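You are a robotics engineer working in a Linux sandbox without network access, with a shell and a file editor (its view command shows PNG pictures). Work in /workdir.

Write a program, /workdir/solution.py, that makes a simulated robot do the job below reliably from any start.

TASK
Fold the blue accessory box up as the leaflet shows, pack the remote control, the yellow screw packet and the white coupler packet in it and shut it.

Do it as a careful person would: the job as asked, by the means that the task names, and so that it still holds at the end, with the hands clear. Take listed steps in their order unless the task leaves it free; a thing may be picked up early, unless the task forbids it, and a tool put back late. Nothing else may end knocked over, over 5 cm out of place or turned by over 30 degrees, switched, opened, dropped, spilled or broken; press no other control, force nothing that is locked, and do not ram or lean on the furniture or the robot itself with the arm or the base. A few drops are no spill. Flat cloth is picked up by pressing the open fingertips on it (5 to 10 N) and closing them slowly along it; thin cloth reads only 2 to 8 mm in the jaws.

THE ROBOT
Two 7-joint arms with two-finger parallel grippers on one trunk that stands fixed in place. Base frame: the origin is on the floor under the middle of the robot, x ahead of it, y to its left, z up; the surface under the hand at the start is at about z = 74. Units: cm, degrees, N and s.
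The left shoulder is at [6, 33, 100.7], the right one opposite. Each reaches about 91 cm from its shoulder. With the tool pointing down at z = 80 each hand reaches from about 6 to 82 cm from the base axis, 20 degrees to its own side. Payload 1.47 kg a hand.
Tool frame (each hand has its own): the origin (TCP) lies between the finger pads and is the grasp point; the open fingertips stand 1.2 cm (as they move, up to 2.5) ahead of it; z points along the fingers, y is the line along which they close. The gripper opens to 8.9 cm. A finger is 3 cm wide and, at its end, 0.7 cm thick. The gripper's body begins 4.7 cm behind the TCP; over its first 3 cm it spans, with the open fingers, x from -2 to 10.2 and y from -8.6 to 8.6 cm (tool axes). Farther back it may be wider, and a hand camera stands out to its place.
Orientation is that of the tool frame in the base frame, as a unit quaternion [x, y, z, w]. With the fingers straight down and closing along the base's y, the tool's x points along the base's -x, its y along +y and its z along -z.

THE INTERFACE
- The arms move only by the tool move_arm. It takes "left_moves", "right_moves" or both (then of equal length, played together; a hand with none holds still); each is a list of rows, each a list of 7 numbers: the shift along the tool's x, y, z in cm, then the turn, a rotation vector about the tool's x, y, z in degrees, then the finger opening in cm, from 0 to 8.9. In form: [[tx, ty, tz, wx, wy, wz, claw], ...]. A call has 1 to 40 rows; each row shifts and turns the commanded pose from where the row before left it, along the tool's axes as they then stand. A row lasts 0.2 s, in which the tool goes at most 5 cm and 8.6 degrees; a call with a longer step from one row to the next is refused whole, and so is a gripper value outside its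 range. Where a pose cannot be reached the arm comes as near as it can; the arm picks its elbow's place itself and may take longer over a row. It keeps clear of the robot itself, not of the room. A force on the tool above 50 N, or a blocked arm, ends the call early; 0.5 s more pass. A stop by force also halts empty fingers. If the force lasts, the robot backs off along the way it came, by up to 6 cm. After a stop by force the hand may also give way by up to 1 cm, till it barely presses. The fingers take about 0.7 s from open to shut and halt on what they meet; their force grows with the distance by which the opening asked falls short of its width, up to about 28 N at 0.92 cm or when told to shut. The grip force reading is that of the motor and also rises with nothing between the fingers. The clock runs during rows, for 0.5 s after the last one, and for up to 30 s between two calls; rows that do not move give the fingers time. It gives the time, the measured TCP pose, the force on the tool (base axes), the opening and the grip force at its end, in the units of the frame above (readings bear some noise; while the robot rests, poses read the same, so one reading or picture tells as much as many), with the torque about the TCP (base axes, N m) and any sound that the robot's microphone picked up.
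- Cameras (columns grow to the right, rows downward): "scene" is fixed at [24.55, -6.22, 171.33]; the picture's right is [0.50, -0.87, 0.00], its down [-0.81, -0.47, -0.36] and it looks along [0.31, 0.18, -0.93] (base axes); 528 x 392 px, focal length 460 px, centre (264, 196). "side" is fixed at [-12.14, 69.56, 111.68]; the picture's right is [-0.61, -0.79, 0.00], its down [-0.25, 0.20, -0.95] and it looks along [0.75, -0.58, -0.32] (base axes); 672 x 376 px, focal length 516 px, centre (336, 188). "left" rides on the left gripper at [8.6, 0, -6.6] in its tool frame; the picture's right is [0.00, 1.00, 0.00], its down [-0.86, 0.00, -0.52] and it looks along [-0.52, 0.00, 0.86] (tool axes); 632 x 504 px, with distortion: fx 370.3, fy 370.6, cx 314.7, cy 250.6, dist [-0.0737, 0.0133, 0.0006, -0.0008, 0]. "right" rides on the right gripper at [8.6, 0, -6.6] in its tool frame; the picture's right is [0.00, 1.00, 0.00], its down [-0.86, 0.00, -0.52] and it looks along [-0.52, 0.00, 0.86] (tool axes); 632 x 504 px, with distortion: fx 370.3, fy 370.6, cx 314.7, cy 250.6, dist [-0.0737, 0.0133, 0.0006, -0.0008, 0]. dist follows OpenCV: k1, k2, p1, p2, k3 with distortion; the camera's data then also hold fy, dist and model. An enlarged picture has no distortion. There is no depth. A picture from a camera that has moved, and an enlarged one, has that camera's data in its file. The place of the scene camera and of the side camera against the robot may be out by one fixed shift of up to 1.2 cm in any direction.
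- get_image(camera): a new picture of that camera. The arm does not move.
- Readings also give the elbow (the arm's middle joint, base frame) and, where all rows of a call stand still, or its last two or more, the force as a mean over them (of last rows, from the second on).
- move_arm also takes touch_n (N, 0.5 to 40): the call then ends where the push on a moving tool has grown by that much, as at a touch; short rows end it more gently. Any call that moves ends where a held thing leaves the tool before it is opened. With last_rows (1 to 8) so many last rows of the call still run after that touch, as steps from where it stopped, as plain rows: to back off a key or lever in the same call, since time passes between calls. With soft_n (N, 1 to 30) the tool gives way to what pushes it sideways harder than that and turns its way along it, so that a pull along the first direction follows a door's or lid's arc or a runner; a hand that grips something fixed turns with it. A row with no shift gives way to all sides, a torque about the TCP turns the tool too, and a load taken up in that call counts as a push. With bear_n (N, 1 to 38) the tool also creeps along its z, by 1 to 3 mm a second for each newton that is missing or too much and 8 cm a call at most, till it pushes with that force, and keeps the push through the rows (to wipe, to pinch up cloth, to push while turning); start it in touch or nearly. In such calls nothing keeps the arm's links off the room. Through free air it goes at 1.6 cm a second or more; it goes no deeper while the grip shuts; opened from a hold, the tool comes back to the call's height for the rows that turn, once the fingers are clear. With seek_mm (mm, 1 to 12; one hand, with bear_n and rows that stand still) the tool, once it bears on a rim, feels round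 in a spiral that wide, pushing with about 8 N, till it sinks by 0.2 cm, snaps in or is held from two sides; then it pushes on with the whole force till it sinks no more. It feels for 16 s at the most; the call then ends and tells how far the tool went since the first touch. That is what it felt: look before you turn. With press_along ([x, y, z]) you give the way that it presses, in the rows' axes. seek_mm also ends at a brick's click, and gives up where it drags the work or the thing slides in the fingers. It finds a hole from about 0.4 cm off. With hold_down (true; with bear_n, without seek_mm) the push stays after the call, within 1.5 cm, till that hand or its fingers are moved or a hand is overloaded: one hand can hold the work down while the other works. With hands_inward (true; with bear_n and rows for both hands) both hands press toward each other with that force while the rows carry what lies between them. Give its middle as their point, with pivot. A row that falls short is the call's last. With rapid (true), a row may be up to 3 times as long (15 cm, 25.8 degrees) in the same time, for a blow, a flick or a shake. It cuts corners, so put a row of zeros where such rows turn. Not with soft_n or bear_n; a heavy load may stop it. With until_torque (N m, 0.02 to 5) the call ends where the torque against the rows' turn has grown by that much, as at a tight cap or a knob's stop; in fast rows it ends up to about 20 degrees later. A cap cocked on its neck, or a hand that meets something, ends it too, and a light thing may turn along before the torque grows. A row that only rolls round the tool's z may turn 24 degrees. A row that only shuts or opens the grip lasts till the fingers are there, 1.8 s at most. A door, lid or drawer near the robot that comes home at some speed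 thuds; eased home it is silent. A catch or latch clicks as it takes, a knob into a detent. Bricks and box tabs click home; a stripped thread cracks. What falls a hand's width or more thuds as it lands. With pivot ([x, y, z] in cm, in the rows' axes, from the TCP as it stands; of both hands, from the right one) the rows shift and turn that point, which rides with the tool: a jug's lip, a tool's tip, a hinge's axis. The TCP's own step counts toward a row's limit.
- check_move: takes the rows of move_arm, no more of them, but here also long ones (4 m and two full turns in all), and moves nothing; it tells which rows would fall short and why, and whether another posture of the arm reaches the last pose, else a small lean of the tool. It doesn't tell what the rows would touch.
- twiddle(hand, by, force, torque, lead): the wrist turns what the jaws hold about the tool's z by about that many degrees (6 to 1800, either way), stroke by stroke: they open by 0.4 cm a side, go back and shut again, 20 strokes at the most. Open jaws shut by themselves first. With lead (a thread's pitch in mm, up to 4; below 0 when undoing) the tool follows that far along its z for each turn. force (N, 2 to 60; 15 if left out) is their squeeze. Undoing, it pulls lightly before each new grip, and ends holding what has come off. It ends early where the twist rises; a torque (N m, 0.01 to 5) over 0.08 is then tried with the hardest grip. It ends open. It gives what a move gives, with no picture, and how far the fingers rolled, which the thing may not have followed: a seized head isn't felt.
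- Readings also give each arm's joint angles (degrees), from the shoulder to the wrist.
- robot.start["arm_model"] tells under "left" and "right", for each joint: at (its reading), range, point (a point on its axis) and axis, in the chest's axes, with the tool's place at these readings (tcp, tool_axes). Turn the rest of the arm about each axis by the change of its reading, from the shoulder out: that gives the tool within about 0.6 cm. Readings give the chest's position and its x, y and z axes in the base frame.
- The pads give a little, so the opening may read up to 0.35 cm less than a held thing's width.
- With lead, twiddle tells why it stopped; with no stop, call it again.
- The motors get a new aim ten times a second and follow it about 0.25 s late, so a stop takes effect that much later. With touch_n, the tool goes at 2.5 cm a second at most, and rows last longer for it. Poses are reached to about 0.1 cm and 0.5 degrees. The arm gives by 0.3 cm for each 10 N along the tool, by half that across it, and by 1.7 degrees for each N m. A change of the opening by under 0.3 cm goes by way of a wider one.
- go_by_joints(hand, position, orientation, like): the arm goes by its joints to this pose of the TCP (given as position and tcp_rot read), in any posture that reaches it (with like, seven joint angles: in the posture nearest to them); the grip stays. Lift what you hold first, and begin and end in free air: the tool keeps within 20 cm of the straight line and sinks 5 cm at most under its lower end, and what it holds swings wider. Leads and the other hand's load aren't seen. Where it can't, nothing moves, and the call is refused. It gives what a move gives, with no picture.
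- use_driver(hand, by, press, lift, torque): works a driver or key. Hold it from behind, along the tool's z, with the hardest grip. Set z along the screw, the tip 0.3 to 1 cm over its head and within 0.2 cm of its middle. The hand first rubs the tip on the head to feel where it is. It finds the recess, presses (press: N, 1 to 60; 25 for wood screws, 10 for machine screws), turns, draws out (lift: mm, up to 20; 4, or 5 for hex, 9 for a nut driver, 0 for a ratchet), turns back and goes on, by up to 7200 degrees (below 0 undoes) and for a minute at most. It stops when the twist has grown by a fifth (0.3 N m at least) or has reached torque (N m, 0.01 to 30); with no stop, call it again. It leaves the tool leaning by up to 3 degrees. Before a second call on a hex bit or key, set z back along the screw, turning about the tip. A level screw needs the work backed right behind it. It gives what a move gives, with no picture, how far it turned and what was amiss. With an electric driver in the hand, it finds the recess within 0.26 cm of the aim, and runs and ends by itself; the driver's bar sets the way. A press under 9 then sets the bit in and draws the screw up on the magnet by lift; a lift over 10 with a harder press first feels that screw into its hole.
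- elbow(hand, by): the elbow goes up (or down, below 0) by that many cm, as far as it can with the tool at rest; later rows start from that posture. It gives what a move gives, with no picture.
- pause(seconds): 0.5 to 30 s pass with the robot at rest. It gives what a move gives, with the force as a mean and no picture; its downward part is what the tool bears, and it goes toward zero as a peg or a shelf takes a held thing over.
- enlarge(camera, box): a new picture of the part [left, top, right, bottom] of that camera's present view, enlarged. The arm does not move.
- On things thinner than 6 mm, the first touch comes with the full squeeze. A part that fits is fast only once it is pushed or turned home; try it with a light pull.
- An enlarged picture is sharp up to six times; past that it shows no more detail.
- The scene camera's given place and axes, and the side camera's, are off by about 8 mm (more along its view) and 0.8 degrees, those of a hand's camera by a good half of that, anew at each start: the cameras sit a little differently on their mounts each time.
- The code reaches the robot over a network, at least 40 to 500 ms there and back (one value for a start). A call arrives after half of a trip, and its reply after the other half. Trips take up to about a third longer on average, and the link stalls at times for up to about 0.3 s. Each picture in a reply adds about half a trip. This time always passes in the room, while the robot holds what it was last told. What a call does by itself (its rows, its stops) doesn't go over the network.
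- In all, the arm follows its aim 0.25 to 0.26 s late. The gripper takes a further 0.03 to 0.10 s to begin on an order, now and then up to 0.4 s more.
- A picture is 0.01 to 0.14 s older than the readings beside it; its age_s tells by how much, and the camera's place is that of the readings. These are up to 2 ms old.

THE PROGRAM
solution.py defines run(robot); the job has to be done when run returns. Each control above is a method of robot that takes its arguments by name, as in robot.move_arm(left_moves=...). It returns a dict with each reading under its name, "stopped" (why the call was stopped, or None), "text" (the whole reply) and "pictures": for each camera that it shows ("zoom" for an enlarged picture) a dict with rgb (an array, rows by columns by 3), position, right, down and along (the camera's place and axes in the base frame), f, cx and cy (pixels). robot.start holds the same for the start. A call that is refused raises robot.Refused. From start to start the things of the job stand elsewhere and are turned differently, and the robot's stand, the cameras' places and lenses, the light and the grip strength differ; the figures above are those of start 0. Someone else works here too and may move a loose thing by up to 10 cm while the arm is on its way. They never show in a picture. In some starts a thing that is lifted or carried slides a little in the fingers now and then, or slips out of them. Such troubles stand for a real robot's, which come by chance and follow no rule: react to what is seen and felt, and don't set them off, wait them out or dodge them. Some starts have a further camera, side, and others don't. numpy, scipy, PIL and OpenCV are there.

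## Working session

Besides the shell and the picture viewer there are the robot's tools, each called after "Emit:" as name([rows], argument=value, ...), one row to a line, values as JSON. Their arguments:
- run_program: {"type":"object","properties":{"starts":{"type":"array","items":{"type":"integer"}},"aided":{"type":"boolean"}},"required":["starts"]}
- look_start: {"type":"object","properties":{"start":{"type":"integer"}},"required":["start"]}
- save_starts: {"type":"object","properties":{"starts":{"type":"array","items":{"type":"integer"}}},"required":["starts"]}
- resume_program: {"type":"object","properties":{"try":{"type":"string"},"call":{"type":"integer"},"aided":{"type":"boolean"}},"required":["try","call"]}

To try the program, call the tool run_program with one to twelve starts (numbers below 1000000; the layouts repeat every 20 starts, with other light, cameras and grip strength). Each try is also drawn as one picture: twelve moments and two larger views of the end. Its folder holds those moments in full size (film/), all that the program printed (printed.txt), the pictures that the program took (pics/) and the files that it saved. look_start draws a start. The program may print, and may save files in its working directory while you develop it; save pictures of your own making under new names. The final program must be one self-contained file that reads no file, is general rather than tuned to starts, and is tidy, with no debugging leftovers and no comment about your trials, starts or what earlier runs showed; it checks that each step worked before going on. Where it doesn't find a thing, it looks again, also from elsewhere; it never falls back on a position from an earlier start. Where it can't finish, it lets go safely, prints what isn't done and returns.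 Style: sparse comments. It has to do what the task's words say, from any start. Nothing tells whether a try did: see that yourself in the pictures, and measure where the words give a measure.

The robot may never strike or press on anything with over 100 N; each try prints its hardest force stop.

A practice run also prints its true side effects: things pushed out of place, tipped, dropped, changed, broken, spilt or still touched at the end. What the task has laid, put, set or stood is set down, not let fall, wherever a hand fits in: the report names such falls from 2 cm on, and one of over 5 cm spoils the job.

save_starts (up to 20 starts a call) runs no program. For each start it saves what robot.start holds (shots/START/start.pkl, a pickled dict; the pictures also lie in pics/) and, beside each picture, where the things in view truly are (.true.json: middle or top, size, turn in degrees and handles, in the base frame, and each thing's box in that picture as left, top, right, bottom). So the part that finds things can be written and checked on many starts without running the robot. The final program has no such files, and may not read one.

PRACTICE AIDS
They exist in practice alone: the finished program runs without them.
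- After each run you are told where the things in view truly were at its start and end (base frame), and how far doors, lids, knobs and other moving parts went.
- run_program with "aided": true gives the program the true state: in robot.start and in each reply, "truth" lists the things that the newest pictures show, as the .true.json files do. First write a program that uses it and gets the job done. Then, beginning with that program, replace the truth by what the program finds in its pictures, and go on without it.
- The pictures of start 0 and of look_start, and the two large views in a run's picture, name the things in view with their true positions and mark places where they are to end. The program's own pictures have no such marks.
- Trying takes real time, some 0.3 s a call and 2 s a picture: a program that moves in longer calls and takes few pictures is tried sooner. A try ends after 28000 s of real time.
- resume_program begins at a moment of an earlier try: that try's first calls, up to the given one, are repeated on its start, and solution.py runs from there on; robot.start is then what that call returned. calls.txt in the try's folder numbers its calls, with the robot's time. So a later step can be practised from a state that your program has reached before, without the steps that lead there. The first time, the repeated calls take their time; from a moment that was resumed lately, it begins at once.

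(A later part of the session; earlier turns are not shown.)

Emit:
run_program(starts=[24,33,41,42,43,45,46,47,49,51,57,59], aided=true)

```text
start 24: the program ran to its end; ended at 800 s after 346 calls; force stops 0; side effects: none; picture: runs/054_start24/film.png
truly, at the start (base frame, cm): blue accessory box middle [35.6, 15.0, 74.1], turned -90.0 degrees; remote control middle [56.0, -8.4, 75.8], turned -90.0 degrees; blue accessory box inside top [36.0, 15.0, 74.3], turned -90.0 degrees; yellow screw packet middle [56.0, -15.8, 75.8], turned -90.0 degrees; white coupler packet middle [56.0, -23.3, 75.8], turned -90.0 degrees; blue accessory box left lid wing middle [55.1, 26.4, 74.1], turned to 0.0 degrees (shut 90.0, open 0.0); goods board middle [55.0, -15.8, 74.5], turned -90.0 degrees; blue accessory box tuck flap middle [64.3, 14.9, 74.1], turned to -0.0 degrees (shut 90.0, open 0.0); blue accessory box lid middle [55.1, 14.9, 74.1], turned to -0.0 degrees (shut 90.0, open 0.0); blue accessory box left back ear middle [45.4, 27.2, 74.1], turned to 0.0 degrees (shut 90.0, open 0.0); blue accessory box back wall middle [45.4, 15.0, 74.1], turned to -0.0 degrees (shut 90.0, open 0.0); blue accessory box right inner wall middle [35.5, -6.4, 74.1], turned to 0.0 degrees (shut 90.0, open 0.0); box leaflet middle [82.3, 10.3, 87.3], turned -90.0 degrees; blue accessory box right wall top middle [35.5, -2.5, 74.1], turned to 0.0 degrees (shut 90.0, open 0.0); red t-shirt middle [37.0, -42.0, 77.3]; blue accessory box left outer wall middle [35.7, 28.5, 74.1], turned to 0.0 degrees (shut 90.0, open 0.0)
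truly, at the end (base frame, cm): blue accessory box middle [39.3, 14.8, 74.1], turned -92.0 degrees; remote control middle [39.7, 14.6, 75.1], turned -92.0 degrees; blue accessory box inside top [39.7, 14.8, 74.3], turned -92.0 degrees; yellow screw packet middle [39.5, 20.2, 75.1], turned -92.0 degrees; white coupler packet middle [39.4, 9.2, 75.1], turned -90.0 degrees; red t-shirt middle [37.0, -42.0, 77.3]; blue accessory box left wall top middle [39.6, 24.4, 81.5], turned to 88.5 degrees (shut 90.0, open 0.0); grey washing basket middle [38.0, -42.6, 76.0], turned -90.0 degrees; blue accessory box left lid wing middle [39.5, 23.6, 78.8], turned to 89.1 degrees (shut 90.0, open 0.0); blue accessory box left outer wall middle [39.6, 24.7, 77.8], turned to 89.6 degrees (shut 90.0, open 0.0); blue accessory box left front ear middle [36.1, 24.4, 77.7], turned to 89.6 degrees (shut 90.0, open 0.0); blue accessory box left inner wall middle [39.5, 24.0, 77.9], turned to 91.0 degrees (shut 90.0, open 0.0); blue accessory box left back ear middle [42.9, 24.3, 77.6], turned to 89.6 degrees (shut 90.0, open 0.0); goods board middle [55.0, -15.8, 74.5], turned -90.0 degrees; teal t-shirt middle [62.4, 55.1, 77.2]; blue accessory box lid middle [39.3, 14.8, 81.6], turned to 87.7 degrees (shut 90.0, open 0.0)
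truly, parts that move: blue accessory box left lid wing turns from 90 (shut) to 0 (open) degrees: 0 at the start, 0 to 162.9 on the way, 89.1 at the end; blue accessory box tuck flap turns from 90 (shut) to 0 (open) degrees: -0 at the start, -0 to 119.6 on the way, 91.9 at the end; blue accessory box lid turns from 90 (shut) to 0 (open) degrees: -0 at the start, -5.2 to 87.7 on the way, 87.7 at the end; blue accessory box left back ear turns from 90 (shut) to 0 (open) degrees: 0 at the start, -0.1 to 153.6 on the way, 89.6 at the end; blue accessory box back wall turns from 90 (shut) to 0 (open) degrees: -0 at the start, -0.1 to 135.9 on the way, 91 at the end; blue accessory box right inner wall turns from 90 (shut) to 0 (open) degrees: 0 at the start, 0 to 109.8 on the way, 97.6 at the end; blue accessory box right wall top turns from 90 (shut) to 0 (open) degrees: 0 at the start, 0 to 99.2 on the way, 81.8 at the end; blue accessory box left outer wall turns from 90 (shut) to 0 (open) degrees: 0 at the start, -0.7 to 90.3 on the way, 89.6 at the end
[346] look: [39.3 14.9 -1.2] sh[0.7] e[0.02 0.08 0.8 ] llw=76.7/89! rlw=89.0/nan
t 799.3 real 1694

start 33: the program ran to its end; ended at 806 s after 347 calls; force stops 0; side effects: none; picture: runs/054_start33/film.png
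truly, at the start (base frame, cm): blue accessory box middle [47.6, 11.8, 74.1], turned -99.0 degrees; remote control middle [66.0, -13.4, 75.8], turned -90.0 degrees; blue accessory box inside top [48.0, 11.7, 74.3], turned -99.0 degrees; yellow screw packet middle [66.0, -20.8, 75.8], turned -90.0 degrees; white coupler packet middle [66.0, -28.3, 75.8], turned -90.0 degrees; blue accessory box front wall middle [38.0, 13.3, 74.1], turned to 0.0 degrees (shut 90.0, open 0.0); blue accessory box left front ear middle [40.0, 25.4, 74.1], turned to -0.0 degrees (shut 90.0, open 0.0); blue accessory box left outer wall middle [49.8, 25.1, 74.1], turned to 0.0 degrees (shut 90.0, open 0.0); blue accessory box left wall top middle [50.4, 29.1, 74.1], turned to 0.0 degrees (shut 90.0, open 0.0); blue accessory box back wall middle [57.3, 10.2, 74.1], turned to -0.0 degrees (shut 90.0, open 0.0); blue accessory box left back ear middle [59.1, 22.4, 74.1], turned to 0.0 degrees (shut 90.0, open 0.0); blue accessory box right front ear middle [36.2, 1.2, 74.1], turned to -0.0 degrees (shut 90.0, open 0.0); blue accessory box left inner wall middle [51.0, 32.9, 74.1], turned to 0.0 degrees (shut 90.0, open 0.0); blue accessory box right outer wall middle [45.5, -1.5, 74.1], turned to 0.0 degrees (shut 90.0, open 0.0); blue accessory box right inner wall middle [44.3, -9.3, 74.1], turned to 0.0 degrees (shut 90.0, open 0.0); red t-shirt middle [47.0, -47.0, 77.3]
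truly, at the end (base frame, cm): blue accessory box middle [41.9, 13.7, 74.1], turned -89.0 degrees; remote control middle [42.3, 13.5, 75.1], turned -89.0 degrees; blue accessory box inside top [42.3, 13.7, 74.3], turned -89.0 degrees; yellow screw packet middle [41.6, 19.1, 75.1], turned -89.0 degrees; white coupler packet middle [42.4, 8.1, 75.1], turned -87.0 degrees; blue accessory box left wall top middle [41.7, 23.2, 81.5], turned to 89.9 degrees (shut 90.0, open 0.0); red t-shirt middle [47.0, -47.0, 77.3]; blue accessory box left outer wall middle [41.7, 23.6, 77.8], turned to 89.6 degrees (shut 90.0, open 0.0); blue accessory box left lid wing middle [41.7, 22.4, 78.7], turned to 89.2 degrees (shut 90.0, open 0.0); blue accessory box left front ear middle [38.2, 23.1, 77.7], turned to 89.6 degrees (shut 90.0, open 0.0); grey washing basket middle [48.0, -47.6, 76.0], turned -90.0 degrees; blue accessory box left inner wall middle [41.7, 22.8, 77.9], turned to 89.5 degrees (shut 90.0, open 0.0); blue accessory box left back ear middle [45.0, 23.3, 77.6], turned to 89.6 degrees (shut 90.0, open 0.0); blue accessory box lid middle [41.9, 13.7, 81.5], turned to 88.7 degrees (shut 90.0, open 0.0); goods board middle [65.0, -20.8, 74.5], turned -90.0 degrees; blue accessory box right wall top middle [42.1, 4.2, 81.5], turned to 81.0 degrees (shut 90.0, open 0.0)
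truly, parts that move: blue accessory box front wall turns from 90 (shut) to 0 (open) degrees: 0 at the start, -25.8 to 135.1 on the way, 88.6 at the end; blue accessory box left front ear turns from 90 (shut) to 0 (open) degrees: -0 at the start, -1.1 to 168.1 on the way, 89.6 at the end; blue accessory box left outer wall turns from 90 (shut) to 0 (open) degrees: 0 at the start, -1.2 to 90.3 on the way, 89.6 at the end; blue accessory box left wall top turns from 90 (shut) to 0 (open) degrees: 0 at the start, 0 to 99.7 on the way, 89.9 at the end; blue accessory box back wall turns from 90 (shut) to 0 (open) degrees: -0 at the start, -0.1 to 136.5 on the way, 91 at the end; blue accessory box left back ear turns from 90 (shut) to 0 (open) degrees: 0 at the start, -0.4 to 155.5 on the way, 89.6 at the end; blue accessory box right front ear turns from 90 (shut) to 0 (open) degrees: -0 at the start, -4.7 to 163.4 on the way, 89.6 at the end; blue accessory box left inner wall turns from 90 (shut) to 0 (open) degrees: 0 at the start, 0 to 110.1 on the way, 89.5 at the end
[347] look: [41.9 13.7  1.6] sh[0.9] e[0.02 0.02 0.63] llw=89.0/89 liw=95.0/90 rlw=79.6/nan
t 805.6 real 1710

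start 41: the program ran to its end; ended at 802 s after 351 calls; force stops 0; side effects: none; picture: runs/054_start41/film.png
truly, at the start (base frame, cm): blue accessory box middle [41.1, 15.6, 74.1], turned -85.0 degrees; remote control middle [71.6, -8.5, 75.8], turned -171.0 degrees; blue accessory box inside top [41.5, 15.7, 74.3], turned -85.0 degrees; yellow screw packet middle [64.3, -9.7, 75.8], turned -171.0 degrees; white coupler packet middle [56.8, -10.8, 75.8], turned -171.0 degrees; blue accessory box left back ear middle [49.8, 28.6, 74.1], turned to 0.0 degrees (shut 90.0, open 0.0); blue accessory box left outer wall middle [40.0, 29.1, 74.1], turned to 0.0 degrees (shut 90.0, open 0.0); blue accessory box left wall top middle [39.7, 33.1, 74.1], turned to 0.0 degrees (shut 90.0, open 0.0); blue accessory box back wall middle [50.9, 16.4, 74.1], turned to -0.0 degrees (shut 90.0, open 0.0); blue accessory box left inner wall middle [39.4, 37.0, 74.1], turned to 0.0 degrees (shut 90.0, open 0.0); blue accessory box left lid wing middle [59.6, 28.6, 74.1], turned to 0.0 degrees (shut 90.0, open 0.0); blue accessory box left front ear middle [30.5, 27.1, 74.1], turned to -0.0 degrees (shut 90.0, open 0.0); blue accessory box lid middle [60.5, 17.2, 74.1], turned to -0.0 degrees (shut 90.0, open 0.0); red t-shirt middle [42.0, -37.0, 77.3]; blue accessory box right inner wall middle [42.8, -5.7, 74.1], turned to 0.0 degrees (shut 90.0, open 0.0); blue accessory box front wall middle [31.3, 14.9, 74.1], turned to 0.0 degrees (shut 90.0, open 0.0)
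truly, at the end (base frame, cm): blue accessory box middle [41.8, 14.8, 74.1], turned -94.0 degrees; remote control middle [42.1, 14.6, 75.1], turned 86.0 degrees; blue accessory box inside top [42.2, 14.7, 74.3], turned -94.0 degrees; yellow screw packet middle [42.9, 20.4, 75.1], turned 83.0 degrees; white coupler packet middle [41.6, 9.1, 75.1], turned 88.0 degrees; red t-shirt middle [42.0, -37.0, 77.3]; grey washing basket middle [43.0, -37.6, 76.0], turned -90.0 degrees; blue accessory box left wall top middle [42.4, 24.2, 81.5], turned to 80.4 degrees (shut 90.0, open 0.0); blue accessory box left front ear middle [39.0, 24.5, 77.7], turned to 89.6 degrees (shut 90.0, open 0.0); blue accessory box left outer wall middle [42.5, 24.6, 77.8], turned to 89.7 degrees (shut 90.0, open 0.0); blue accessory box left lid wing middle [42.3, 23.3, 78.8], turned to 92.2 degrees (shut 90.0, open 0.0); blue accessory box left inner wall middle [42.4, 23.9, 78.0], turned to 99.0 degrees (shut 90.0, open 0.0); blue accessory box left back ear middle [45.7, 24.0, 77.6], turned to 89.6 degrees (shut 90.0, open 0.0); blue accessory box lid middle [41.8, 14.8, 81.6], turned to 87.7 degrees (shut 90.0, open 0.0); blue accessory box tuck flap middle [35.9, 15.2, 78.4], turned to 91.9 degrees (shut 90.0, open 0.0); blue accessory box front wall middle [35.6, 15.2, 77.8], turned to 88.9 degrees (shut 90.0, open 0.0)
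truly, parts that move: blue accessory box left back ear turns from 90 (shut) to 0 (open) degrees: 0 at the start, -0.2 to 153.3 on the way, 89.6 at the end; blue accessory box left outer wall turns from 90 (shut) to 0 (open) degrees: 0 at the start, -1.1 to 90.3 on the way, 89.7 at the end; blue accessory box left wall top turns from 90 (shut) to 0 (open) degrees: 0 at the start, 0 to 88 on the way, 80.4 at the end; blue accessory box back wall turns from 90 (shut) to 0 (open) degrees: -0 at the start, -0.1 to 136.4 on the way, 91 at the end; blue accessory box left inner wall turns from 90 (shut) to 0 (open) degrees: 0 at the start, 0 to 109 on the way, 99 at the end; blue accessory box left lid wing turns from 90 (shut) to 0 (open) degrees: 0 at the start, 0 to 165.2 on the way, 92.2 at the end; blue accessory box left front ear turns from 90 (shut) to 0 (open) degrees: -0 at the start, -1.3 to 169.1 on the way, 89.6 at the end; blue accessory box lid turns from 90 (shut) to 0 (open) degrees: -0 at the start, -4.4 to 87.7 on the way, 87.7 at the end
[351] look: [41.7 14.7 -4.4] sh[0.6] e[-0.09 -0.05 -0.37] l=80.4/88 llw=89.0/92 rlw=89.0/nan
t 801.6 real 1636

start 42: the program ran to its end; ended at 764 s after 343 calls; force stops 0; side effects: none; picture: runs/054_start42/film.png
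truly, at the start (base frame, cm): blue accessory box middle [48.9, 7.8, 74.1], turned -87.0 degrees; remote control middle [65.3, -12.4, 75.8], turned -89.0 degrees; blue accessory box inside top [49.3, 7.8, 74.3], turned -87.0 degrees; yellow screw packet middle [65.4, -19.8, 75.8], turned -89.0 degrees; white coupler packet middle [65.5, -27.3, 75.8], turned -89.0 degrees; blue accessory box left front ear middle [38.6, 19.6, 74.1], turned to -0.0 degrees (shut 90.0, open 0.0); blue accessory box left outer wall middle [48.2, 21.2, 74.1], turned to 0.0 degrees (shut 90.0, open 0.0); blue accessory box front wall middle [39.1, 7.3, 74.1], turned to 0.0 degrees (shut 90.0, open 0.0); blue accessory box left wall top middle [48.0, 25.2, 74.1], turned to 0.0 degrees (shut 90.0, open 0.0); blue accessory box left back ear middle [57.9, 20.4, 74.1], turned to 0.0 degrees (shut 90.0, open 0.0); blue accessory box left inner wall middle [47.9, 29.1, 74.1], turned to 0.0 degrees (shut 90.0, open 0.0); blue accessory box back wall middle [58.7, 8.2, 74.1], turned to -0.0 degrees (shut 90.0, open 0.0); blue accessory box right front ear middle [39.8, -4.9, 74.1], turned to -0.0 degrees (shut 90.0, open 0.0); blue accessory box right outer wall middle [49.5, -5.7, 74.1], turned to 0.0 degrees (shut 90.0, open 0.0); blue accessory box right back ear middle [59.1, -4.0, 74.1], turned to 0.0 degrees (shut 90.0, open 0.0); blue accessory box left lid wing middle [67.8, 20.1, 74.1], turned to 0.0 degrees (shut 90.0, open 0.0)
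truly, at the end (base frame, cm): blue accessory box middle [42.1, 13.5, 74.1], turned -90.0 degrees; remote control middle [42.5, 13.6, 75.1], turned -90.0 degrees; blue accessory box inside top [42.5, 13.5, 74.3], turned -90.0 degrees; yellow screw packet middle [42.7, 19.2, 75.1], turned -99.0 degrees; white coupler packet middle [42.3, 8.1, 75.1], turned -89.0 degrees; blue accessory box left wall top middle [42.1, 23.0, 81.5], turned to 87.6 degrees (shut 90.0, open 0.0); red t-shirt middle [47.0, -47.0, 77.3]; blue accessory box left lid wing middle [42.0, 22.2, 78.9], turned to 89.4 degrees (shut 90.0, open 0.0); blue accessory box left outer wall middle [42.1, 23.3, 77.8], turned to 89.6 degrees (shut 90.0, open 0.0); blue accessory box left front ear middle [38.6, 23.0, 77.7], turned to 89.5 degrees (shut 90.0, open 0.0); grey washing basket middle [48.0, -47.6, 76.0], turned -90.0 degrees; blue accessory box left inner wall middle [42.1, 22.6, 77.9], turned to 91.8 degrees (shut 90.0, open 0.0); blue accessory box left back ear middle [45.4, 23.0, 77.6], turned to 89.6 degrees (shut 90.0, open 0.0); goods board middle [64.4, -19.9, 74.5], turned -89.0 degrees; blue accessory box lid middle [42.1, 13.5, 81.6], turned to 87.2 degrees (shut 90.0, open 0.0); blue accessory box right wall top middle [42.1, 4.0, 81.5], turned to 82.3 degrees (shut 90.0, open 0.0)
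truly, parts that move: blue accessory box left front ear turns from 90 (shut) to 0 (open) degrees: -0 at the start, -1.2 to 164.6 on the way, 89.5 at the end; blue accessory box left outer wall turns from 90 (shut) to 0 (open) degrees: 0 at the start, -1.2 to 90.3 on the way, 89.6 at the end; blue accessory box front wall turns from 90 (shut) to 0 (open) degrees: 0 at the start, -24.8 to 135.2 on the way, 89.4 at the end; blue accessory box left wall top turns from 90 (shut) to 0 (open) degrees: 0 at the start, 0 to 99.2 on the way, 87.6 at the end; blue accessory box left back ear turns from 90 (shut) to 0 (open) degrees: 0 at the start, -0.2 to 151.9 on the way, 89.6 at the end; blue accessory box left inner wall turns from 90 (shut) to 0 (open) degrees: 0 at the start, 0 to 108.9 on the way, 91.8 at the end; blue accessory box back wall turns from 90 (shut) to 0 (open) degrees: -0 at the start, -0.1 to 136.4 on the way, 91 at the end; blue accessory box right front ear turns from 90 (shut) to 0 (open) degrees: -0 at the start, -5.1 to 170.3 on the way, 89.6 at the end
[343] look: [42.2 13.7 -0.1] sh[0.9] e[ 0.1   0.18 -0.1 ] llw=89.0/89 rlw=77.4/nan
t 764.1 real 1599

start 43: the program ran to its end; ended at 837 s after 346 calls; force stops 0; side effects: none; picture: runs/054_start43/film.png
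truly, at the start (base frame, cm): blue accessory box middle [34.6, 18.3, 74.1], turned -74.0 degrees; remote control middle [68.5, -3.4, 75.8], turned 178.0 degrees; blue accessory box inside top [35.0, 18.4, 74.3], turned -74.0 degrees; yellow screw packet middle [61.1, -3.2, 75.8], turned 178.0 degrees; white coupler packet middle [53.6, -2.9, 75.8], turned 178.0 degrees; blue accessory box right inner wall middle [40.4, -2.3, 74.1], turned to 0.0 degrees (shut 90.0, open 0.0); red t-shirt middle [37.0, -32.0, 77.3]; blue accessory box left back ear middle [40.7, 32.7, 74.1], turned to 0.0 degrees (shut 90.0, open 0.0); blue accessory box left outer wall middle [31.0, 31.3, 74.1], turned to 0.0 degrees (shut 90.0, open 0.0); blue accessory box right wall top middle [39.3, 1.4, 74.1], turned to 0.0 degrees (shut 90.0, open 0.0); blue accessory box back wall middle [44.1, 20.9, 74.1], turned to -0.0 degrees (shut 90.0, open 0.0); blue accessory box left wall top middle [30.0, 35.1, 74.1], turned to 0.0 degrees (shut 90.0, open 0.0); grey washing basket middle [38.0, -32.6, 76.0], turned -90.0 degrees; blue accessory box left inner wall middle [28.9, 38.9, 74.1], turned to 0.0 degrees (shut 90.0, open 0.0); blue accessory box left lid wing middle [50.3, 34.5, 74.1], turned to 0.0 degrees (shut 90.0, open 0.0); blue accessory box left front ear middle [22.0, 27.5, 74.1], turned to -0.0 degrees (shut 90.0, open 0.0)
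truly, at the end (base frame, cm): blue accessory box middle [41.1, 15.1, 74.1], turned -92.0 degrees; remote control middle [41.5, 15.0, 75.1], turned 88.0 degrees; blue accessory box inside top [41.5, 15.1, 74.3], turned -92.0 degrees; yellow screw packet middle [41.4, 20.8, 75.1], turned 87.0 degrees; white coupler packet middle [41.0, 9.5, 75.1], turned 90.0 degrees; red t-shirt middle [37.0, -32.0, 77.3]; grey washing basket middle [38.0, -32.6, 76.0], turned -90.0 degrees; blue accessory box left wall top middle [41.3, 24.6, 81.4], turned to 92.5 degrees (shut 90.0, open 0.0); blue accessory box left lid wing middle [41.3, 23.9, 78.9], turned to 89.1 degrees (shut 90.0, open 0.0); blue accessory box left outer wall middle [41.3, 25.0, 77.8], turned to 89.6 degrees (shut 90.0, open 0.0); blue accessory box left front ear middle [37.9, 24.7, 77.7], turned to 89.6 degrees (shut 90.0, open 0.0); blue accessory box left inner wall middle [41.3, 24.2, 77.8], turned to 86.9 degrees (shut 90.0, open 0.0); blue accessory box left back ear middle [44.7, 24.5, 77.6], turned to 89.6 degrees (shut 90.0, open 0.0); blue accessory box lid middle [41.1, 15.1, 81.7], turned to 87.2 degrees (shut 90.0, open 0.0); blue accessory box tuck flap middle [35.2, 15.3, 78.5], turned to 92.4 degrees (shut 90.0, open 0.0); blue accessory box front wall middle [34.9, 15.3, 77.8], turned to 89.5 degrees (shut 90.0, open 0.0)
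truly, parts that move: blue accessory box right inner wall turns from 90 (shut) to 0 (open) degrees: 0 at the start, 0 to 98.4 on the way, 95.8 at the end; blue accessory box left back ear turns from 90 (shut) to 0 (open) degrees: 0 at the start, -0.2 to 154.2 on the way, 89.6 at the end; blue accessory box left outer wall turns from 90 (shut) to 0 (open) degrees: 0 at the start, -1.1 to 90.3 on the way, 89.6 at the end; blue accessory box right wall top turns from 90 (shut) to 0 (open) degrees: 0 at the start, 0 to 99.3 on the way, 83.6 at the end; blue accessory box back wall turns from 90 (shut) to 0 (open) degrees: -0 at the start, -0.1 to 136.3 on the way, 90.9 at the end; blue accessory box left wall top turns from 90 (shut) to 0 (open) degrees: 0 at the start, 0 to 99.6 on the way, 92.5 at the end; blue accessory box left inner wall turns from 90 (shut) to 0 (open) degrees: 0 at the start, 0 to 108.8 on the way, 86.9 at the end; blue accessory box left lid wing turns from 90 (shut) to 0 (open) degrees: 0 at the start, 0 to 165.4 on the way, 89.1 at the end
[346] look: [41.2 15.2 -1.4] sh[0.7] e[0.07 0.07 0.56] llw=89.0/89 lwt=85.0/92 liw=95.0/87 rlw=79.5/nan
t 836.8 real 1762

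start 45: the program ran to its end; ended at 823 s after 366 calls; force stops 0; side effects: none; picture: runs/054_start45/film.png
truly, at the start (base frame, cm): blue accessory box middle [34.3, 21.5, 74.1], turned -68.0 degrees; remote control middle [58.0, 2.5, 75.8], turned -85.0 degrees; blue accessory box inside top [34.7, 21.7, 74.3], turned -68.0 degrees; yellow screw packet middle [58.7, -4.8, 75.8], turned -85.0 degrees; white coupler packet middle [59.3, -12.3, 75.8], turned -85.0 degrees; blue accessory box back wall middle [43.4, 25.2, 74.1], turned to -0.0 degrees (shut 90.0, open 0.0); blue accessory box right inner wall middle [42.3, 1.7, 74.1], turned to 0.0 degrees (shut 90.0, open 0.0); blue accessory box left back ear middle [38.7, 36.5, 74.1], turned to 0.0 degrees (shut 90.0, open 0.0); blue accessory box left outer wall middle [29.3, 34.0, 74.1], turned to 0.0 degrees (shut 90.0, open 0.0); blue accessory box lid middle [52.4, 28.8, 74.1], turned to -0.0 degrees (shut 90.0, open 0.0); blue accessory box right back ear middle [47.9, 13.8, 74.1], turned to 0.0 degrees (shut 90.0, open 0.0); red t-shirt middle [37.0, -32.0, 77.3]; blue accessory box right wall top middle [40.8, 5.3, 74.1], turned to 0.0 degrees (shut 90.0, open 0.0); blue accessory box front wall middle [25.2, 17.9, 74.1], turned to 0.0 degrees (shut 90.0, open 0.0); blue accessory box right outer wall middle [39.4, 9.0, 74.1], turned to 0.0 degrees (shut 90.0, open 0.0); blue accessory box left lid wing middle [48.1, 39.4, 74.1], turned to 0.0 degrees (shut 90.0, open 0.0)
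truly, at the end (base frame, cm): blue accessory box middle [41.5, 15.0, 74.1], turned -92.0 degrees; remote control middle [41.9, 14.9, 75.1], turned -92.0 degrees; blue accessory box inside top [41.9, 15.0, 74.3], turned -92.0 degrees; yellow screw packet middle [41.8, 21.0, 75.1], turned -92.0 degrees; white coupler packet middle [41.8, 9.1, 75.1], turned -91.0 degrees; red t-shirt middle [37.0, -32.0, 77.3]; grey washing basket middle [38.0, -32.6, 76.0], turned -90.0 degrees; blue accessory box left wall top middle [41.8, 24.5, 81.5], turned to 81.3 degrees (shut 90.0, open 0.0); blue accessory box left outer wall middle [41.8, 24.8, 77.8], turned to 89.7 degrees (shut 90.0, open 0.0); blue accessory box left front ear middle [38.4, 24.6, 77.7], turned to 89.6 degrees (shut 90.0, open 0.0); blue accessory box left lid wing middle [41.8, 23.7, 78.7], turned to 89.2 degrees (shut 90.0, open 0.0); blue accessory box left inner wall middle [41.8, 24.1, 78.0], turned to 98.1 degrees (shut 90.0, open 0.0); blue accessory box left back ear middle [45.1, 24.4, 77.6], turned to 89.6 degrees (shut 90.0, open 0.0); blue accessory box lid middle [41.5, 15.0, 81.5], turned to 88.7 degrees (shut 90.0, open 0.0); blue accessory box tuck flap middle [35.6, 15.1, 78.2], turned to 91.0 degrees (shut 90.0, open 0.0); blue accessory box front wall middle [35.3, 15.1, 77.8], turned to 89.3 degrees (shut 90.0, open 0.0)
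truly, parts that move: blue accessory box back wall turns from 90 (shut) to 0 (open) degrees: -0 at the start, -0.1 to 136.1 on the way, 91 at the end; blue accessory box right inner wall turns from 90 (shut) to 0 (open) degrees: 0 at the start, -0.5 to 110.1 on the way, 97 at the end; blue accessory box left back ear turns from 90 (shut) to 0 (open) degrees: 0 at the start, -0.2 to 153.1 on the way, 89.6 at the end; blue accessory box left outer wall turns from 90 (shut) to 0 (open) degrees: 0 at the start, -0.8 to 90.3 on the way, 89.7 at the end; blue accessory box lid turns from 90 (shut) to 0 (open) degrees: -0 at the start, -3.3 to 88.7 on the way, 88.7 at the end; blue accessory box right back ear turns from 90 (shut) to 0 (open) degrees: 0 at the start, 0 to 152.9 on the way, 89.6 at the end; blue accessory box right wall top turns from 90 (shut) to 0 (open) degrees: 0 at the start, -0.7 to 99.2 on the way, 82.4 at the end; blue accessory box front wall turns from 90 (shut) to 0 (open) degrees: 0 at the start, -25 to 136 on the way, 89.3 at the end
[366] look: [41.7 15.1 -1.2] sh[0.8] e[0.17 0.06 0.83] llw=67.5/89! rlw=89.0/nan
t 822.4 real 1750

start 46: the program ran to its end; ended at 970 s after 402 calls; force stops 0; side effects: none; picture: runs/054_start46/film.png
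truly, at the start (base frame, cm): blue accessory box middle [47.3, 22.8, 74.1], turned -74.0 degrees; remote control middle [73.4, 7.6, 75.8], turned -85.0 degrees; blue accessory box inside top [47.7, 22.9, 74.3], turned -74.0 degrees; yellow screw packet middle [74.0, 0.3, 75.8], turned -85.0 degrees; white coupler packet middle [74.6, -7.2, 75.8], turned -85.0 degrees; red t-shirt middle [52.0, -27.0, 77.3]; blue accessory box left front ear middle [34.5, 31.8, 74.1], turned to -0.0 degrees (shut 90.0, open 0.0); blue accessory box front wall middle [37.9, 20.0, 74.1], turned to 0.0 degrees (shut 90.0, open 0.0); blue accessory box right inner wall middle [53.3, 2.2, 74.1], turned to 0.0 degrees (shut 90.0, open 0.0); grey washing basket middle [53.0, -27.6, 76.0], turned -90.0 degrees; blue accessory box left outer wall middle [43.5, 35.7, 74.1], turned to 0.0 degrees (shut 90.0, open 0.0); blue accessory box right wall top middle [52.2, 6.0, 74.1], turned to 0.0 degrees (shut 90.0, open 0.0); blue accessory box left wall top middle [42.4, 39.5, 74.1], turned to 0.0 degrees (shut 90.0, open 0.0); blue accessory box right front ear middle [41.4, 8.3, 74.1], turned to -0.0 degrees (shut 90.0, open 0.0); blue accessory box left inner wall middle [41.3, 43.3, 74.1], turned to 0.0 degrees (shut 90.0, open 0.0); blue accessory box right outer wall middle [51.1, 9.8, 74.1], turned to 0.0 degrees (shut 90.0, open 0.0)
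truly, at the end (base frame, cm): blue accessory box middle [41.5, 15.2, 74.1], turned -92.0 degrees; remote control middle [41.9, 15.1, 75.1], turned -92.0 degrees; blue accessory box inside top [41.9, 15.2, 74.3], turned -92.0 degrees; yellow screw packet middle [41.6, 20.8, 75.1], turned -94.0 degrees; white coupler packet middle [41.7, 9.4, 75.1], turned -90.0 degrees; red t-shirt middle [52.0, -27.0, 77.3]; blue accessory box left wall top middle [41.8, 24.7, 81.5], turned to 81.0 degrees (shut 90.0, open 0.0); grey washing basket middle [53.0, -27.6, 76.0], turned -90.0 degrees; blue accessory box left lid wing middle [41.7, 24.0, 78.8], turned to 89.2 degrees (shut 90.0, open 0.0); blue accessory box left outer wall middle [41.8, 25.1, 77.8], turned to 89.7 degrees (shut 90.0, open 0.0); blue accessory box left front ear middle [38.4, 24.9, 77.7], turned to 89.6 degrees (shut 90.0, open 0.0); blue accessory box left inner wall middle [41.8, 24.4, 78.0], turned to 98.4 degrees (shut 90.0, open 0.0); blue accessory box left back ear middle [45.1, 24.6, 77.6], turned to 89.6 degrees (shut 90.0, open 0.0); blue accessory box lid middle [41.5, 15.2, 81.6], turned to 87.9 degrees (shut 90.0, open 0.0); blue accessory box tuck flap middle [35.6, 15.4, 78.4], turned to 91.8 degrees (shut 90.0, open 0.0); blue accessory box front wall middle [35.3, 15.5, 77.8], turned to 89.3 degrees (shut 90.0, open 0.0)
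truly, parts that move: blue accessory box left front ear turns from 90 (shut) to 0 (open) degrees: -0 at the start, -1.3 to 164.2 on the way, 89.6 at the end; blue accessory box front wall turns from 90 (shut) to 0 (open) degrees: 0 at the start, -25.1 to 135.3 on the way, 89.3 at the end; blue accessory box right inner wall turns from 90 (shut) to 0 (open) degrees: 0 at the start, 0 to 100 on the way, 96.4 at the end; blue accessory box left outer wall turns from 90 (shut) to 0 (open) degrees: 0 at the start, -1.4 to 90.3 on the way, 89.7 at the end; blue accessory box right wall top turns from 90 (shut) to 0 (open) degrees: 0 at the start, 0 to 99.1 on the way, 83 at the end; blue accessory box left wall top turns from 90 (shut) to 0 (open) degrees: 0 at the start, 0 to 98.3 on the way, 81 at the end; blue accessory box right front ear turns from 90 (shut) to 0 (open) degrees: -0 at the start, -8.9 to 165.8 on the way, 89.6 at the end; blue accessory box left inner wall turns from 90 (shut) to 0 (open) degrees: 0 at the start, 0 to 109.9 on the way, 98.4 at the end
[402] look: [41.5 15.2 -1.9] sh[0.9] e[-0.02  0.02  0.14] l=94.8/88 llw=79.4/89! rlw=89.0/nan
t 969.9 real 1995

start 47: the program ran to its end; ended at 819 s after 347 calls; force stops 0; side effects: none; picture: runs/054_start47/film.png
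truly, at the start (base frame, cm): blue accessory box middle [42.0, 26.8, 74.1], turned -87.0 degrees; remote control middle [61.0, 1.6, 75.8], turned -90.0 degrees; blue accessory box inside top [42.4, 26.8, 74.3], turned -87.0 degrees; yellow screw packet middle [61.0, -5.8, 75.8], turned -90.0 degrees; white coupler packet middle [61.0, -13.3, 75.8], turned -90.0 degrees; goods board middle [60.0, -5.8, 74.5], turned -90.0 degrees; blue accessory box right inner wall middle [43.2, 5.4, 74.1], turned to 0.0 degrees (shut 90.0, open 0.0); blue accessory box right wall top middle [43.0, 9.3, 74.1], turned to 0.0 degrees (shut 90.0, open 0.0); red t-shirt middle [42.0, -32.0, 77.3]; grey washing basket middle [43.0, -32.6, 76.0], turned -90.0 degrees; blue accessory box front wall middle [32.2, 26.2, 74.1], turned to 0.0 degrees (shut 90.0, open 0.0); blue accessory box right outer wall middle [42.8, 13.3, 74.1], turned to 0.0 degrees (shut 90.0, open 0.0); blue accessory box right front ear middle [33.0, 13.9, 74.1], turned to -0.0 degrees (shut 90.0, open 0.0); blue accessory box back wall middle [51.8, 27.3, 74.1], turned to -0.0 degrees (shut 90.0, open 0.0); blue accessory box left front ear middle [31.6, 38.4, 74.1], turned to -0.0 degrees (shut 90.0, open 0.0); blue accessory box right back ear middle [52.3, 15.1, 74.1], turned to 0.0 degrees (shut 90.0, open 0.0)
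truly, at the end (base frame, cm): blue accessory box middle [41.9, 15.0, 74.1], turned -93.0 degrees; remote control middle [42.2, 15.0, 75.1], turned -93.0 degrees; blue accessory box inside top [42.3, 14.9, 74.3], turned -93.0 degrees; yellow screw packet middle [42.3, 20.8, 75.1], turned -95.0 degrees; white coupler packet middle [42.3, 9.4, 75.1], turned -89.0 degrees; red t-shirt middle [42.0, -32.0, 77.3]; grey washing basket middle [43.0, -32.6, 76.0], turned -90.0 degrees; blue accessory box left wall top middle [42.4, 24.5, 81.5], turned to 83.5 degrees (shut 90.0, open 0.0); blue accessory box left lid wing middle [42.3, 23.7, 78.9], turned to 89.1 degrees (shut 90.0, open 0.0); blue accessory box left front ear middle [39.0, 24.6, 77.7], turned to 89.6 degrees (shut 90.0, open 0.0); blue accessory box left outer wall middle [42.4, 24.8, 77.8], turned to 89.7 degrees (shut 90.0, open 0.0); blue accessory box left inner wall middle [42.4, 24.1, 77.9], turned to 95.9 degrees (shut 90.0, open 0.0); blue accessory box left back ear middle [45.7, 24.3, 77.6], turned to 89.6 degrees (shut 90.0, open 0.0); blue accessory box lid middle [42.0, 15.0, 81.6], turned to 87.0 degrees (shut 90.0, open 0.0); blue accessory box tuck flap middle [36.0, 15.3, 78.5], turned to 92.5 degrees (shut 90.0, open 0.0); blue accessory box front wall middle [35.7, 15.3, 77.8], turned to 89.3 degrees (shut 90.0, open 0.0)
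truly, parts that move: blue accessory box right inner wall turns from 90 (shut) to 0 (open) degrees: 0 at the start, 0 to 99.2 on the way, 97 at the end; blue accessory box right wall top turns from 90 (shut) to 0 (open) degrees: 0 at the start, 0 to 98.4 on the way, 82.4 at the end; blue accessory box front wall turns from 90 (shut) to 0 (open) degrees: 0 at the start, -25.1 to 135.5 on the way, 89.3 at the end; blue accessory box right outer wall turns from 90 (shut) to 0 (open) degrees: 0 at the start, -0.8 to 90.3 on the way, 89.7 at the end; blue accessory box right front ear turns from 90 (shut) to 0 (open) degrees: -0 at the start, -7.6 to 165.2 on the way, 89.6 at the end; blue accessory box back wall turns from 90 (shut) to 0 (open) degrees: -0 at the start, -0.1 to 136.4 on the way, 91 at the end; blue accessory box left front ear turns from 90 (shut) to 0 (open) degrees: -0 at the start, -1.5 to 169 on the way, 89.6 at the end; blue accessory box right back ear turns from 90 (shut) to 0 (open) degrees: 0 at the start, 0 to 153.6 on the way, 89.6 at the end
[347] look: [41.9 14.9 -3. ] sh[0.9] e[-0.05 -0.05 -0.03] llw=69.8/89! rlw=89.0/nan
t 818.5 real 1690

start 49: the program ran to its end; ended at 928 s after 344 calls; force stops 1, the hardest at 50 N; side effects: none; picture: runs/054_start49/film.png
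truly, at the start (base frame, cm): blue accessory box middle [53.2, 9.9, 74.1], turned -93.0 degrees; remote control middle [65.0, -19.2, 75.8], turned -8.0 degrees; blue accessory box inside top [53.6, 9.9, 74.3], turned -93.0 degrees; yellow screw packet middle [72.3, -20.3, 75.8], turned -8.0 degrees; white coupler packet middle [79.7, -21.3, 75.8], turned -8.0 degrees; blue accessory box front wall middle [43.5, 10.4, 74.1], turned to 0.0 degrees (shut 90.0, open 0.0); blue accessory box left front ear middle [44.2, 22.7, 74.1], turned to -0.0 degrees (shut 90.0, open 0.0); blue accessory box left outer wall middle [54.0, 23.4, 74.1], turned to 0.0 degrees (shut 90.0, open 0.0); blue accessory box right front ear middle [42.9, -1.8, 74.1], turned to -0.0 degrees (shut 90.0, open 0.0); blue accessory box left wall top middle [54.2, 27.4, 74.1], turned to 0.0 degrees (shut 90.0, open 0.0); blue accessory box back wall middle [63.0, 9.4, 74.1], turned to -0.0 degrees (shut 90.0, open 0.0); blue accessory box right outer wall middle [52.5, -3.6, 74.1], turned to 0.0 degrees (shut 90.0, open 0.0); blue accessory box left inner wall middle [54.4, 31.3, 74.1], turned to 0.0 degrees (shut 90.0, open 0.0); blue accessory box left back ear middle [63.5, 21.6, 74.1], turned to 0.0 degrees (shut 90.0, open 0.0); blue accessory box right wall top middle [52.3, -7.5, 74.1], turned to 0.0 degrees (shut 90.0, open 0.0); blue accessory box right back ear middle [62.2, -2.9, 74.1], turned to 0.0 degrees (shut 90.0, open 0.0)
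truly, at the end (base frame, cm): blue accessory box middle [44.7, 14.4, 74.1], turned -91.0 degrees; remote control middle [45.1, 14.2, 75.1], turned -91.0 degrees; blue accessory box inside top [45.1, 14.4, 74.3], turned -91.0 degrees; yellow screw packet middle [45.3, 20.0, 75.1], turned -94.0 degrees; white coupler packet middle [45.1, 8.4, 75.1], turned -89.0 degrees; blue accessory box left wall top middle [44.9, 23.9, 81.4], turned to 92.1 degrees (shut 90.0, open 0.0); red t-shirt middle [52.0, -47.0, 77.3]; blue accessory box left front ear middle [41.4, 23.9, 77.7], turned to 89.6 degrees (shut 90.0, open 0.0); blue accessory box left outer wall middle [44.9, 24.2, 77.8], turned to 89.6 degrees (shut 90.0, open 0.0); blue accessory box left lid wing middle [44.9, 23.1, 78.7], turned to 90.0 degrees (shut 90.0, open 0.0); blue accessory box left inner wall middle [44.9, 23.5, 77.8], turned to 87.3 degrees (shut 90.0, open 0.0); blue accessory box left back ear middle [48.2, 23.8, 77.6], turned to 89.6 degrees (shut 90.0, open 0.0); grey washing basket middle [53.0, -47.6, 76.0], turned -90.0 degrees; blue accessory box lid middle [44.7, 14.4, 81.5], turned to 88.9 degrees (shut 90.0, open 0.0); blue accessory box tuck flap middle [38.8, 14.5, 78.1], turned to 90.7 degrees (shut 90.0, open 0.0); blue accessory box front wall middle [38.5, 14.5, 77.8], turned to 88.5 degrees (shut 90.0, open 0.0)
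truly, parts that move: blue accessory box front wall turns from 90 (shut) to 0 (open) degrees: 0 at the start, -24.8 to 135.3 on the way, 88.5 at the end; blue accessory box left front ear turns from 90 (shut) to 0 (open) degrees: -0 at the start, -1.3 to 163.1 on the way, 89.6 at the end; blue accessory box left outer wall turns from 90 (shut) to 0 (open) degrees: 0 at the start, -1.2 to 90.3 on the way, 89.6 at the end; blue accessory box right front ear turns from 90 (shut) to 0 (open) degrees: -0 at the start, -7.5 to 166.8 on the way, 89.6 at the end; blue accessory box left wall top turns from 90 (shut) to 0 (open) degrees: 0 at the start, 0 to 99.7 on the way, 92.1 at the end; blue accessory box back wall turns from 90 (shut) to 0 (open) degrees: -0 at the start, -0.1 to 136.4 on the way, 91 at the end; blue accessory box right outer wall turns from 90 (shut) to 0 (open) degrees: 0 at the start, -0.9 to 90.3 on the way, 89.7 at the end; blue accessory box left inner wall turns from 90 (shut) to 0 (open) degrees: 0 at the start, 0 to 109.8 on the way, 87.3 at the end
[344] look: [44.7 14.5 -1.5] sh[1.] e[ 0.05  0.08 -0.49] llw=89.0/90 lwt=85.0/92 liw=95.0/87 rlw=80.0/nan
t 926.6 real 1839

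start 51: the program ran to its end; ended at 923 s after 343 calls; force stops 0; side effects: none; picture: runs/054_start51/film.png
truly, at the start (base frame, cm): blue accessory box middle [47.9, 16.6, 74.1], turned -85.0 degrees; remote control middle [66.0, -8.4, 75.8], turned -90.0 degrees; blue accessory box inside top [48.3, 16.7, 74.3], turned -85.0 degrees; yellow screw packet middle [66.0, -15.8, 75.8], turned -90.0 degrees; white coupler packet middle [66.0, -23.3, 75.8], turned -90.0 degrees; blue accessory box right inner wall middle [49.9, -4.7, 74.1], turned to 0.0 degrees (shut 90.0, open 0.0); red t-shirt middle [47.0, -42.0, 77.3]; goods board middle [65.0, -15.8, 74.5], turned -90.0 degrees; blue accessory box right wall top middle [49.5, -0.8, 74.1], turned to 0.0 degrees (shut 90.0, open 0.0); grey washing basket middle [48.0, -42.6, 76.0], turned -90.0 degrees; blue accessory box front wall middle [38.2, 15.7, 74.1], turned to 0.0 degrees (shut 90.0, open 0.0); blue accessory box right outer wall middle [49.1, 3.2, 74.1], turned to 0.0 degrees (shut 90.0, open 0.0); blue accessory box right front ear middle [39.4, 3.5, 74.1], turned to -0.0 degrees (shut 90.0, open 0.0); blue accessory box back wall middle [57.7, 17.5, 74.1], turned to -0.0 degrees (shut 90.0, open 0.0); blue accessory box left front ear middle [37.1, 28.0, 74.1], turned to -0.0 degrees (shut 90.0, open 0.0); blue accessory box left outer wall middle [46.7, 30.1, 74.1], turned to 0.0 degrees (shut 90.0, open 0.0)
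truly, at the end (base frame, cm): blue accessory box middle [42.1, 15.0, 74.1], turned -92.0 degrees; remote control middle [42.5, 14.8, 75.1], turned -93.0 degrees; blue accessory box inside top [42.5, 15.0, 74.3], turned -92.0 degrees; yellow screw packet middle [42.6, 20.4, 75.1], turned -94.0 degrees; white coupler packet middle [41.9, 9.5, 75.1], turned -90.0 degrees; red t-shirt middle [47.0, -42.0, 77.3]; blue accessory box left wall top middle [42.4, 24.5, 81.4], turned to 92.1 degrees (shut 90.0, open 0.0); grey washing basket middle [48.0, -42.6, 76.0], turned -90.0 degrees; blue accessory box left front ear middle [39.0, 24.6, 77.7], turned to 89.6 degrees (shut 90.0, open 0.0); blue accessory box left lid wing middle [42.3, 23.6, 78.9], turned to 90.9 degrees (shut 90.0, open 0.0); blue accessory box left outer wall middle [42.5, 24.8, 77.8], turned to 89.6 degrees (shut 90.0, open 0.0); blue accessory box left inner wall middle [42.4, 24.1, 77.8], turned to 87.3 degrees (shut 90.0, open 0.0); blue accessory box left back ear middle [45.7, 24.4, 77.6], turned to 89.6 degrees (shut 90.0, open 0.0); blue accessory box lid middle [42.1, 15.0, 81.6], turned to 87.2 degrees (shut 90.0, open 0.0); blue accessory box tuck flap middle [36.2, 15.2, 78.5], turned to 92.4 degrees (shut 90.0, open 0.0); blue accessory box front wall middle [35.9, 15.2, 77.8], turned to 89.3 degrees (shut 90.0, open 0.0)
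truly, parts that move: blue accessory box right inner wall turns from 90 (shut) to 0 (open) degrees: 0 at the start, 0 to 108.5 on the way, 98.2 at the end; blue accessory box right wall top turns from 90 (shut) to 0 (open) degrees: 0 at the start, 0 to 99 on the way, 81.2 at the end; blue accessory box front wall turns from 90 (shut) to 0 (open) degrees: 0 at the start, -24.8 to 135.1 on the way, 89.3 at the end; blue accessory box right outer wall turns from 90 (shut) to 0 (open) degrees: 0 at the start, -0.8 to 90.2 on the way, 89.7 at the end; blue accessory box right front ear turns from 90 (shut) to 0 (open) degrees: -0 at the start, -7.3 to 166.4 on the way, 89.6 at the end; blue accessory box back wall turns from 90 (shut) to 0 (open) degrees: -0 at the start, -0.1 to 136.5 on the way, 91 at the end; blue accessory box left front ear turns from 90 (shut) to 0 (open) degrees: -0 at the start, -1.1 to 166.8 on the way, 89.6 at the end; blue accessory box left outer wall turns from 90 (shut) to 0 (open) degrees: 0 at the start, -1.3 to 90.3 on the way, 89.6 at the end
[343] look: [42.  15.  -1.9] sh[0.9] e[-0.08 -0.01  0.14] llw=67.7/91! lwt=85.0/92 liw=95.0/87 rlw=79.4/nan
t 922.2 real 1856

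start 57: the program ran to its end; ended at 824 s after 343 calls; force stops 0; side effects: none; picture: runs/054_start57/film.png
truly, at the start (base frame, cm): blue accessory box middle [40.3, 14.9, 74.1], turned -84.0 degrees; remote control middle [56.3, -10.8, 75.8], turned 13.0 degrees; blue accessory box inside top [40.7, 15.0, 74.3], turned -84.0 degrees; yellow screw packet middle [63.5, -9.2, 75.8], turned 13.0 degrees; white coupler packet middle [70.8, -7.5, 75.8], turned 13.0 degrees; blue accessory box back wall middle [50.1, 15.9, 74.1], turned to -0.0 degrees (shut 90.0, open 0.0); red t-shirt middle [42.0, -37.0, 77.3]; blue accessory box left outer wall middle [38.9, 28.4, 74.1], turned to 0.0 degrees (shut 90.0, open 0.0); blue accessory box left back ear middle [48.7, 28.1, 74.1], turned to 0.0 degrees (shut 90.0, open 0.0); blue accessory box right inner wall middle [42.5, -6.4, 74.1], turned to 0.0 degrees (shut 90.0, open 0.0); blue accessory box front wall middle [30.6, 13.9, 74.1], turned to 0.0 degrees (shut 90.0, open 0.0); blue accessory box left wall top middle [38.5, 32.3, 74.1], turned to 0.0 degrees (shut 90.0, open 0.0); blue accessory box left front ear middle [29.4, 26.2, 74.1], turned to -0.0 degrees (shut 90.0, open 0.0); blue accessory box right wall top middle [42.1, -2.5, 74.1], turned to 0.0 degrees (shut 90.0, open 0.0); grey washing basket middle [43.0, -37.6, 76.0], turned -90.0 degrees; blue accessory box right outer wall middle [41.7, 1.5, 74.1], turned to 0.0 degrees (shut 90.0, open 0.0)
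truly, at the end (base frame, cm): blue accessory box middle [41.5, 15.5, 74.1], turned -92.0 degrees; remote control middle [41.9, 15.4, 75.1], turned -93.0 degrees; blue accessory box inside top [41.9, 15.4, 74.3], turned -92.0 degrees; yellow screw packet middle [41.7, 20.0, 75.1], turned -93.0 degrees; white coupler packet middle [41.7, 9.8, 75.1], turned -90.0 degrees; red t-shirt middle [42.0, -37.0, 77.3]; grey washing basket middle [43.0, -37.6, 76.0], turned -90.0 degrees; blue accessory box left wall top middle [41.9, 25.0, 81.5], turned to 82.5 degrees (shut 90.0, open 0.0); blue accessory box left front ear middle [38.3, 25.1, 77.8], turned to 89.6 degrees (shut 90.0, open 0.0); blue accessory box left outer wall middle [41.9, 25.3, 77.8], turned to 89.7 degrees (shut 90.0, open 0.0); blue accessory box left lid wing middle [41.8, 24.1, 78.8], turned to 90.4 degrees (shut 90.0, open 0.0); blue accessory box left inner wall middle [41.9, 24.6, 77.9], turned to 96.9 degrees (shut 90.0, open 0.0); blue accessory box left back ear middle [45.2, 24.9, 77.6], turned to 89.6 degrees (shut 90.0, open 0.0); blue accessory box lid middle [41.6, 15.5, 81.5], turned to 88.1 degrees (shut 90.0, open 0.0); blue accessory box tuck flap middle [35.6, 15.7, 78.3], turned to 91.3 degrees (shut 90.0, open 0.0); blue accessory box front wall middle [35.2, 15.7, 77.8], turned to 87.0 degrees (shut 90.0, open 0.0)
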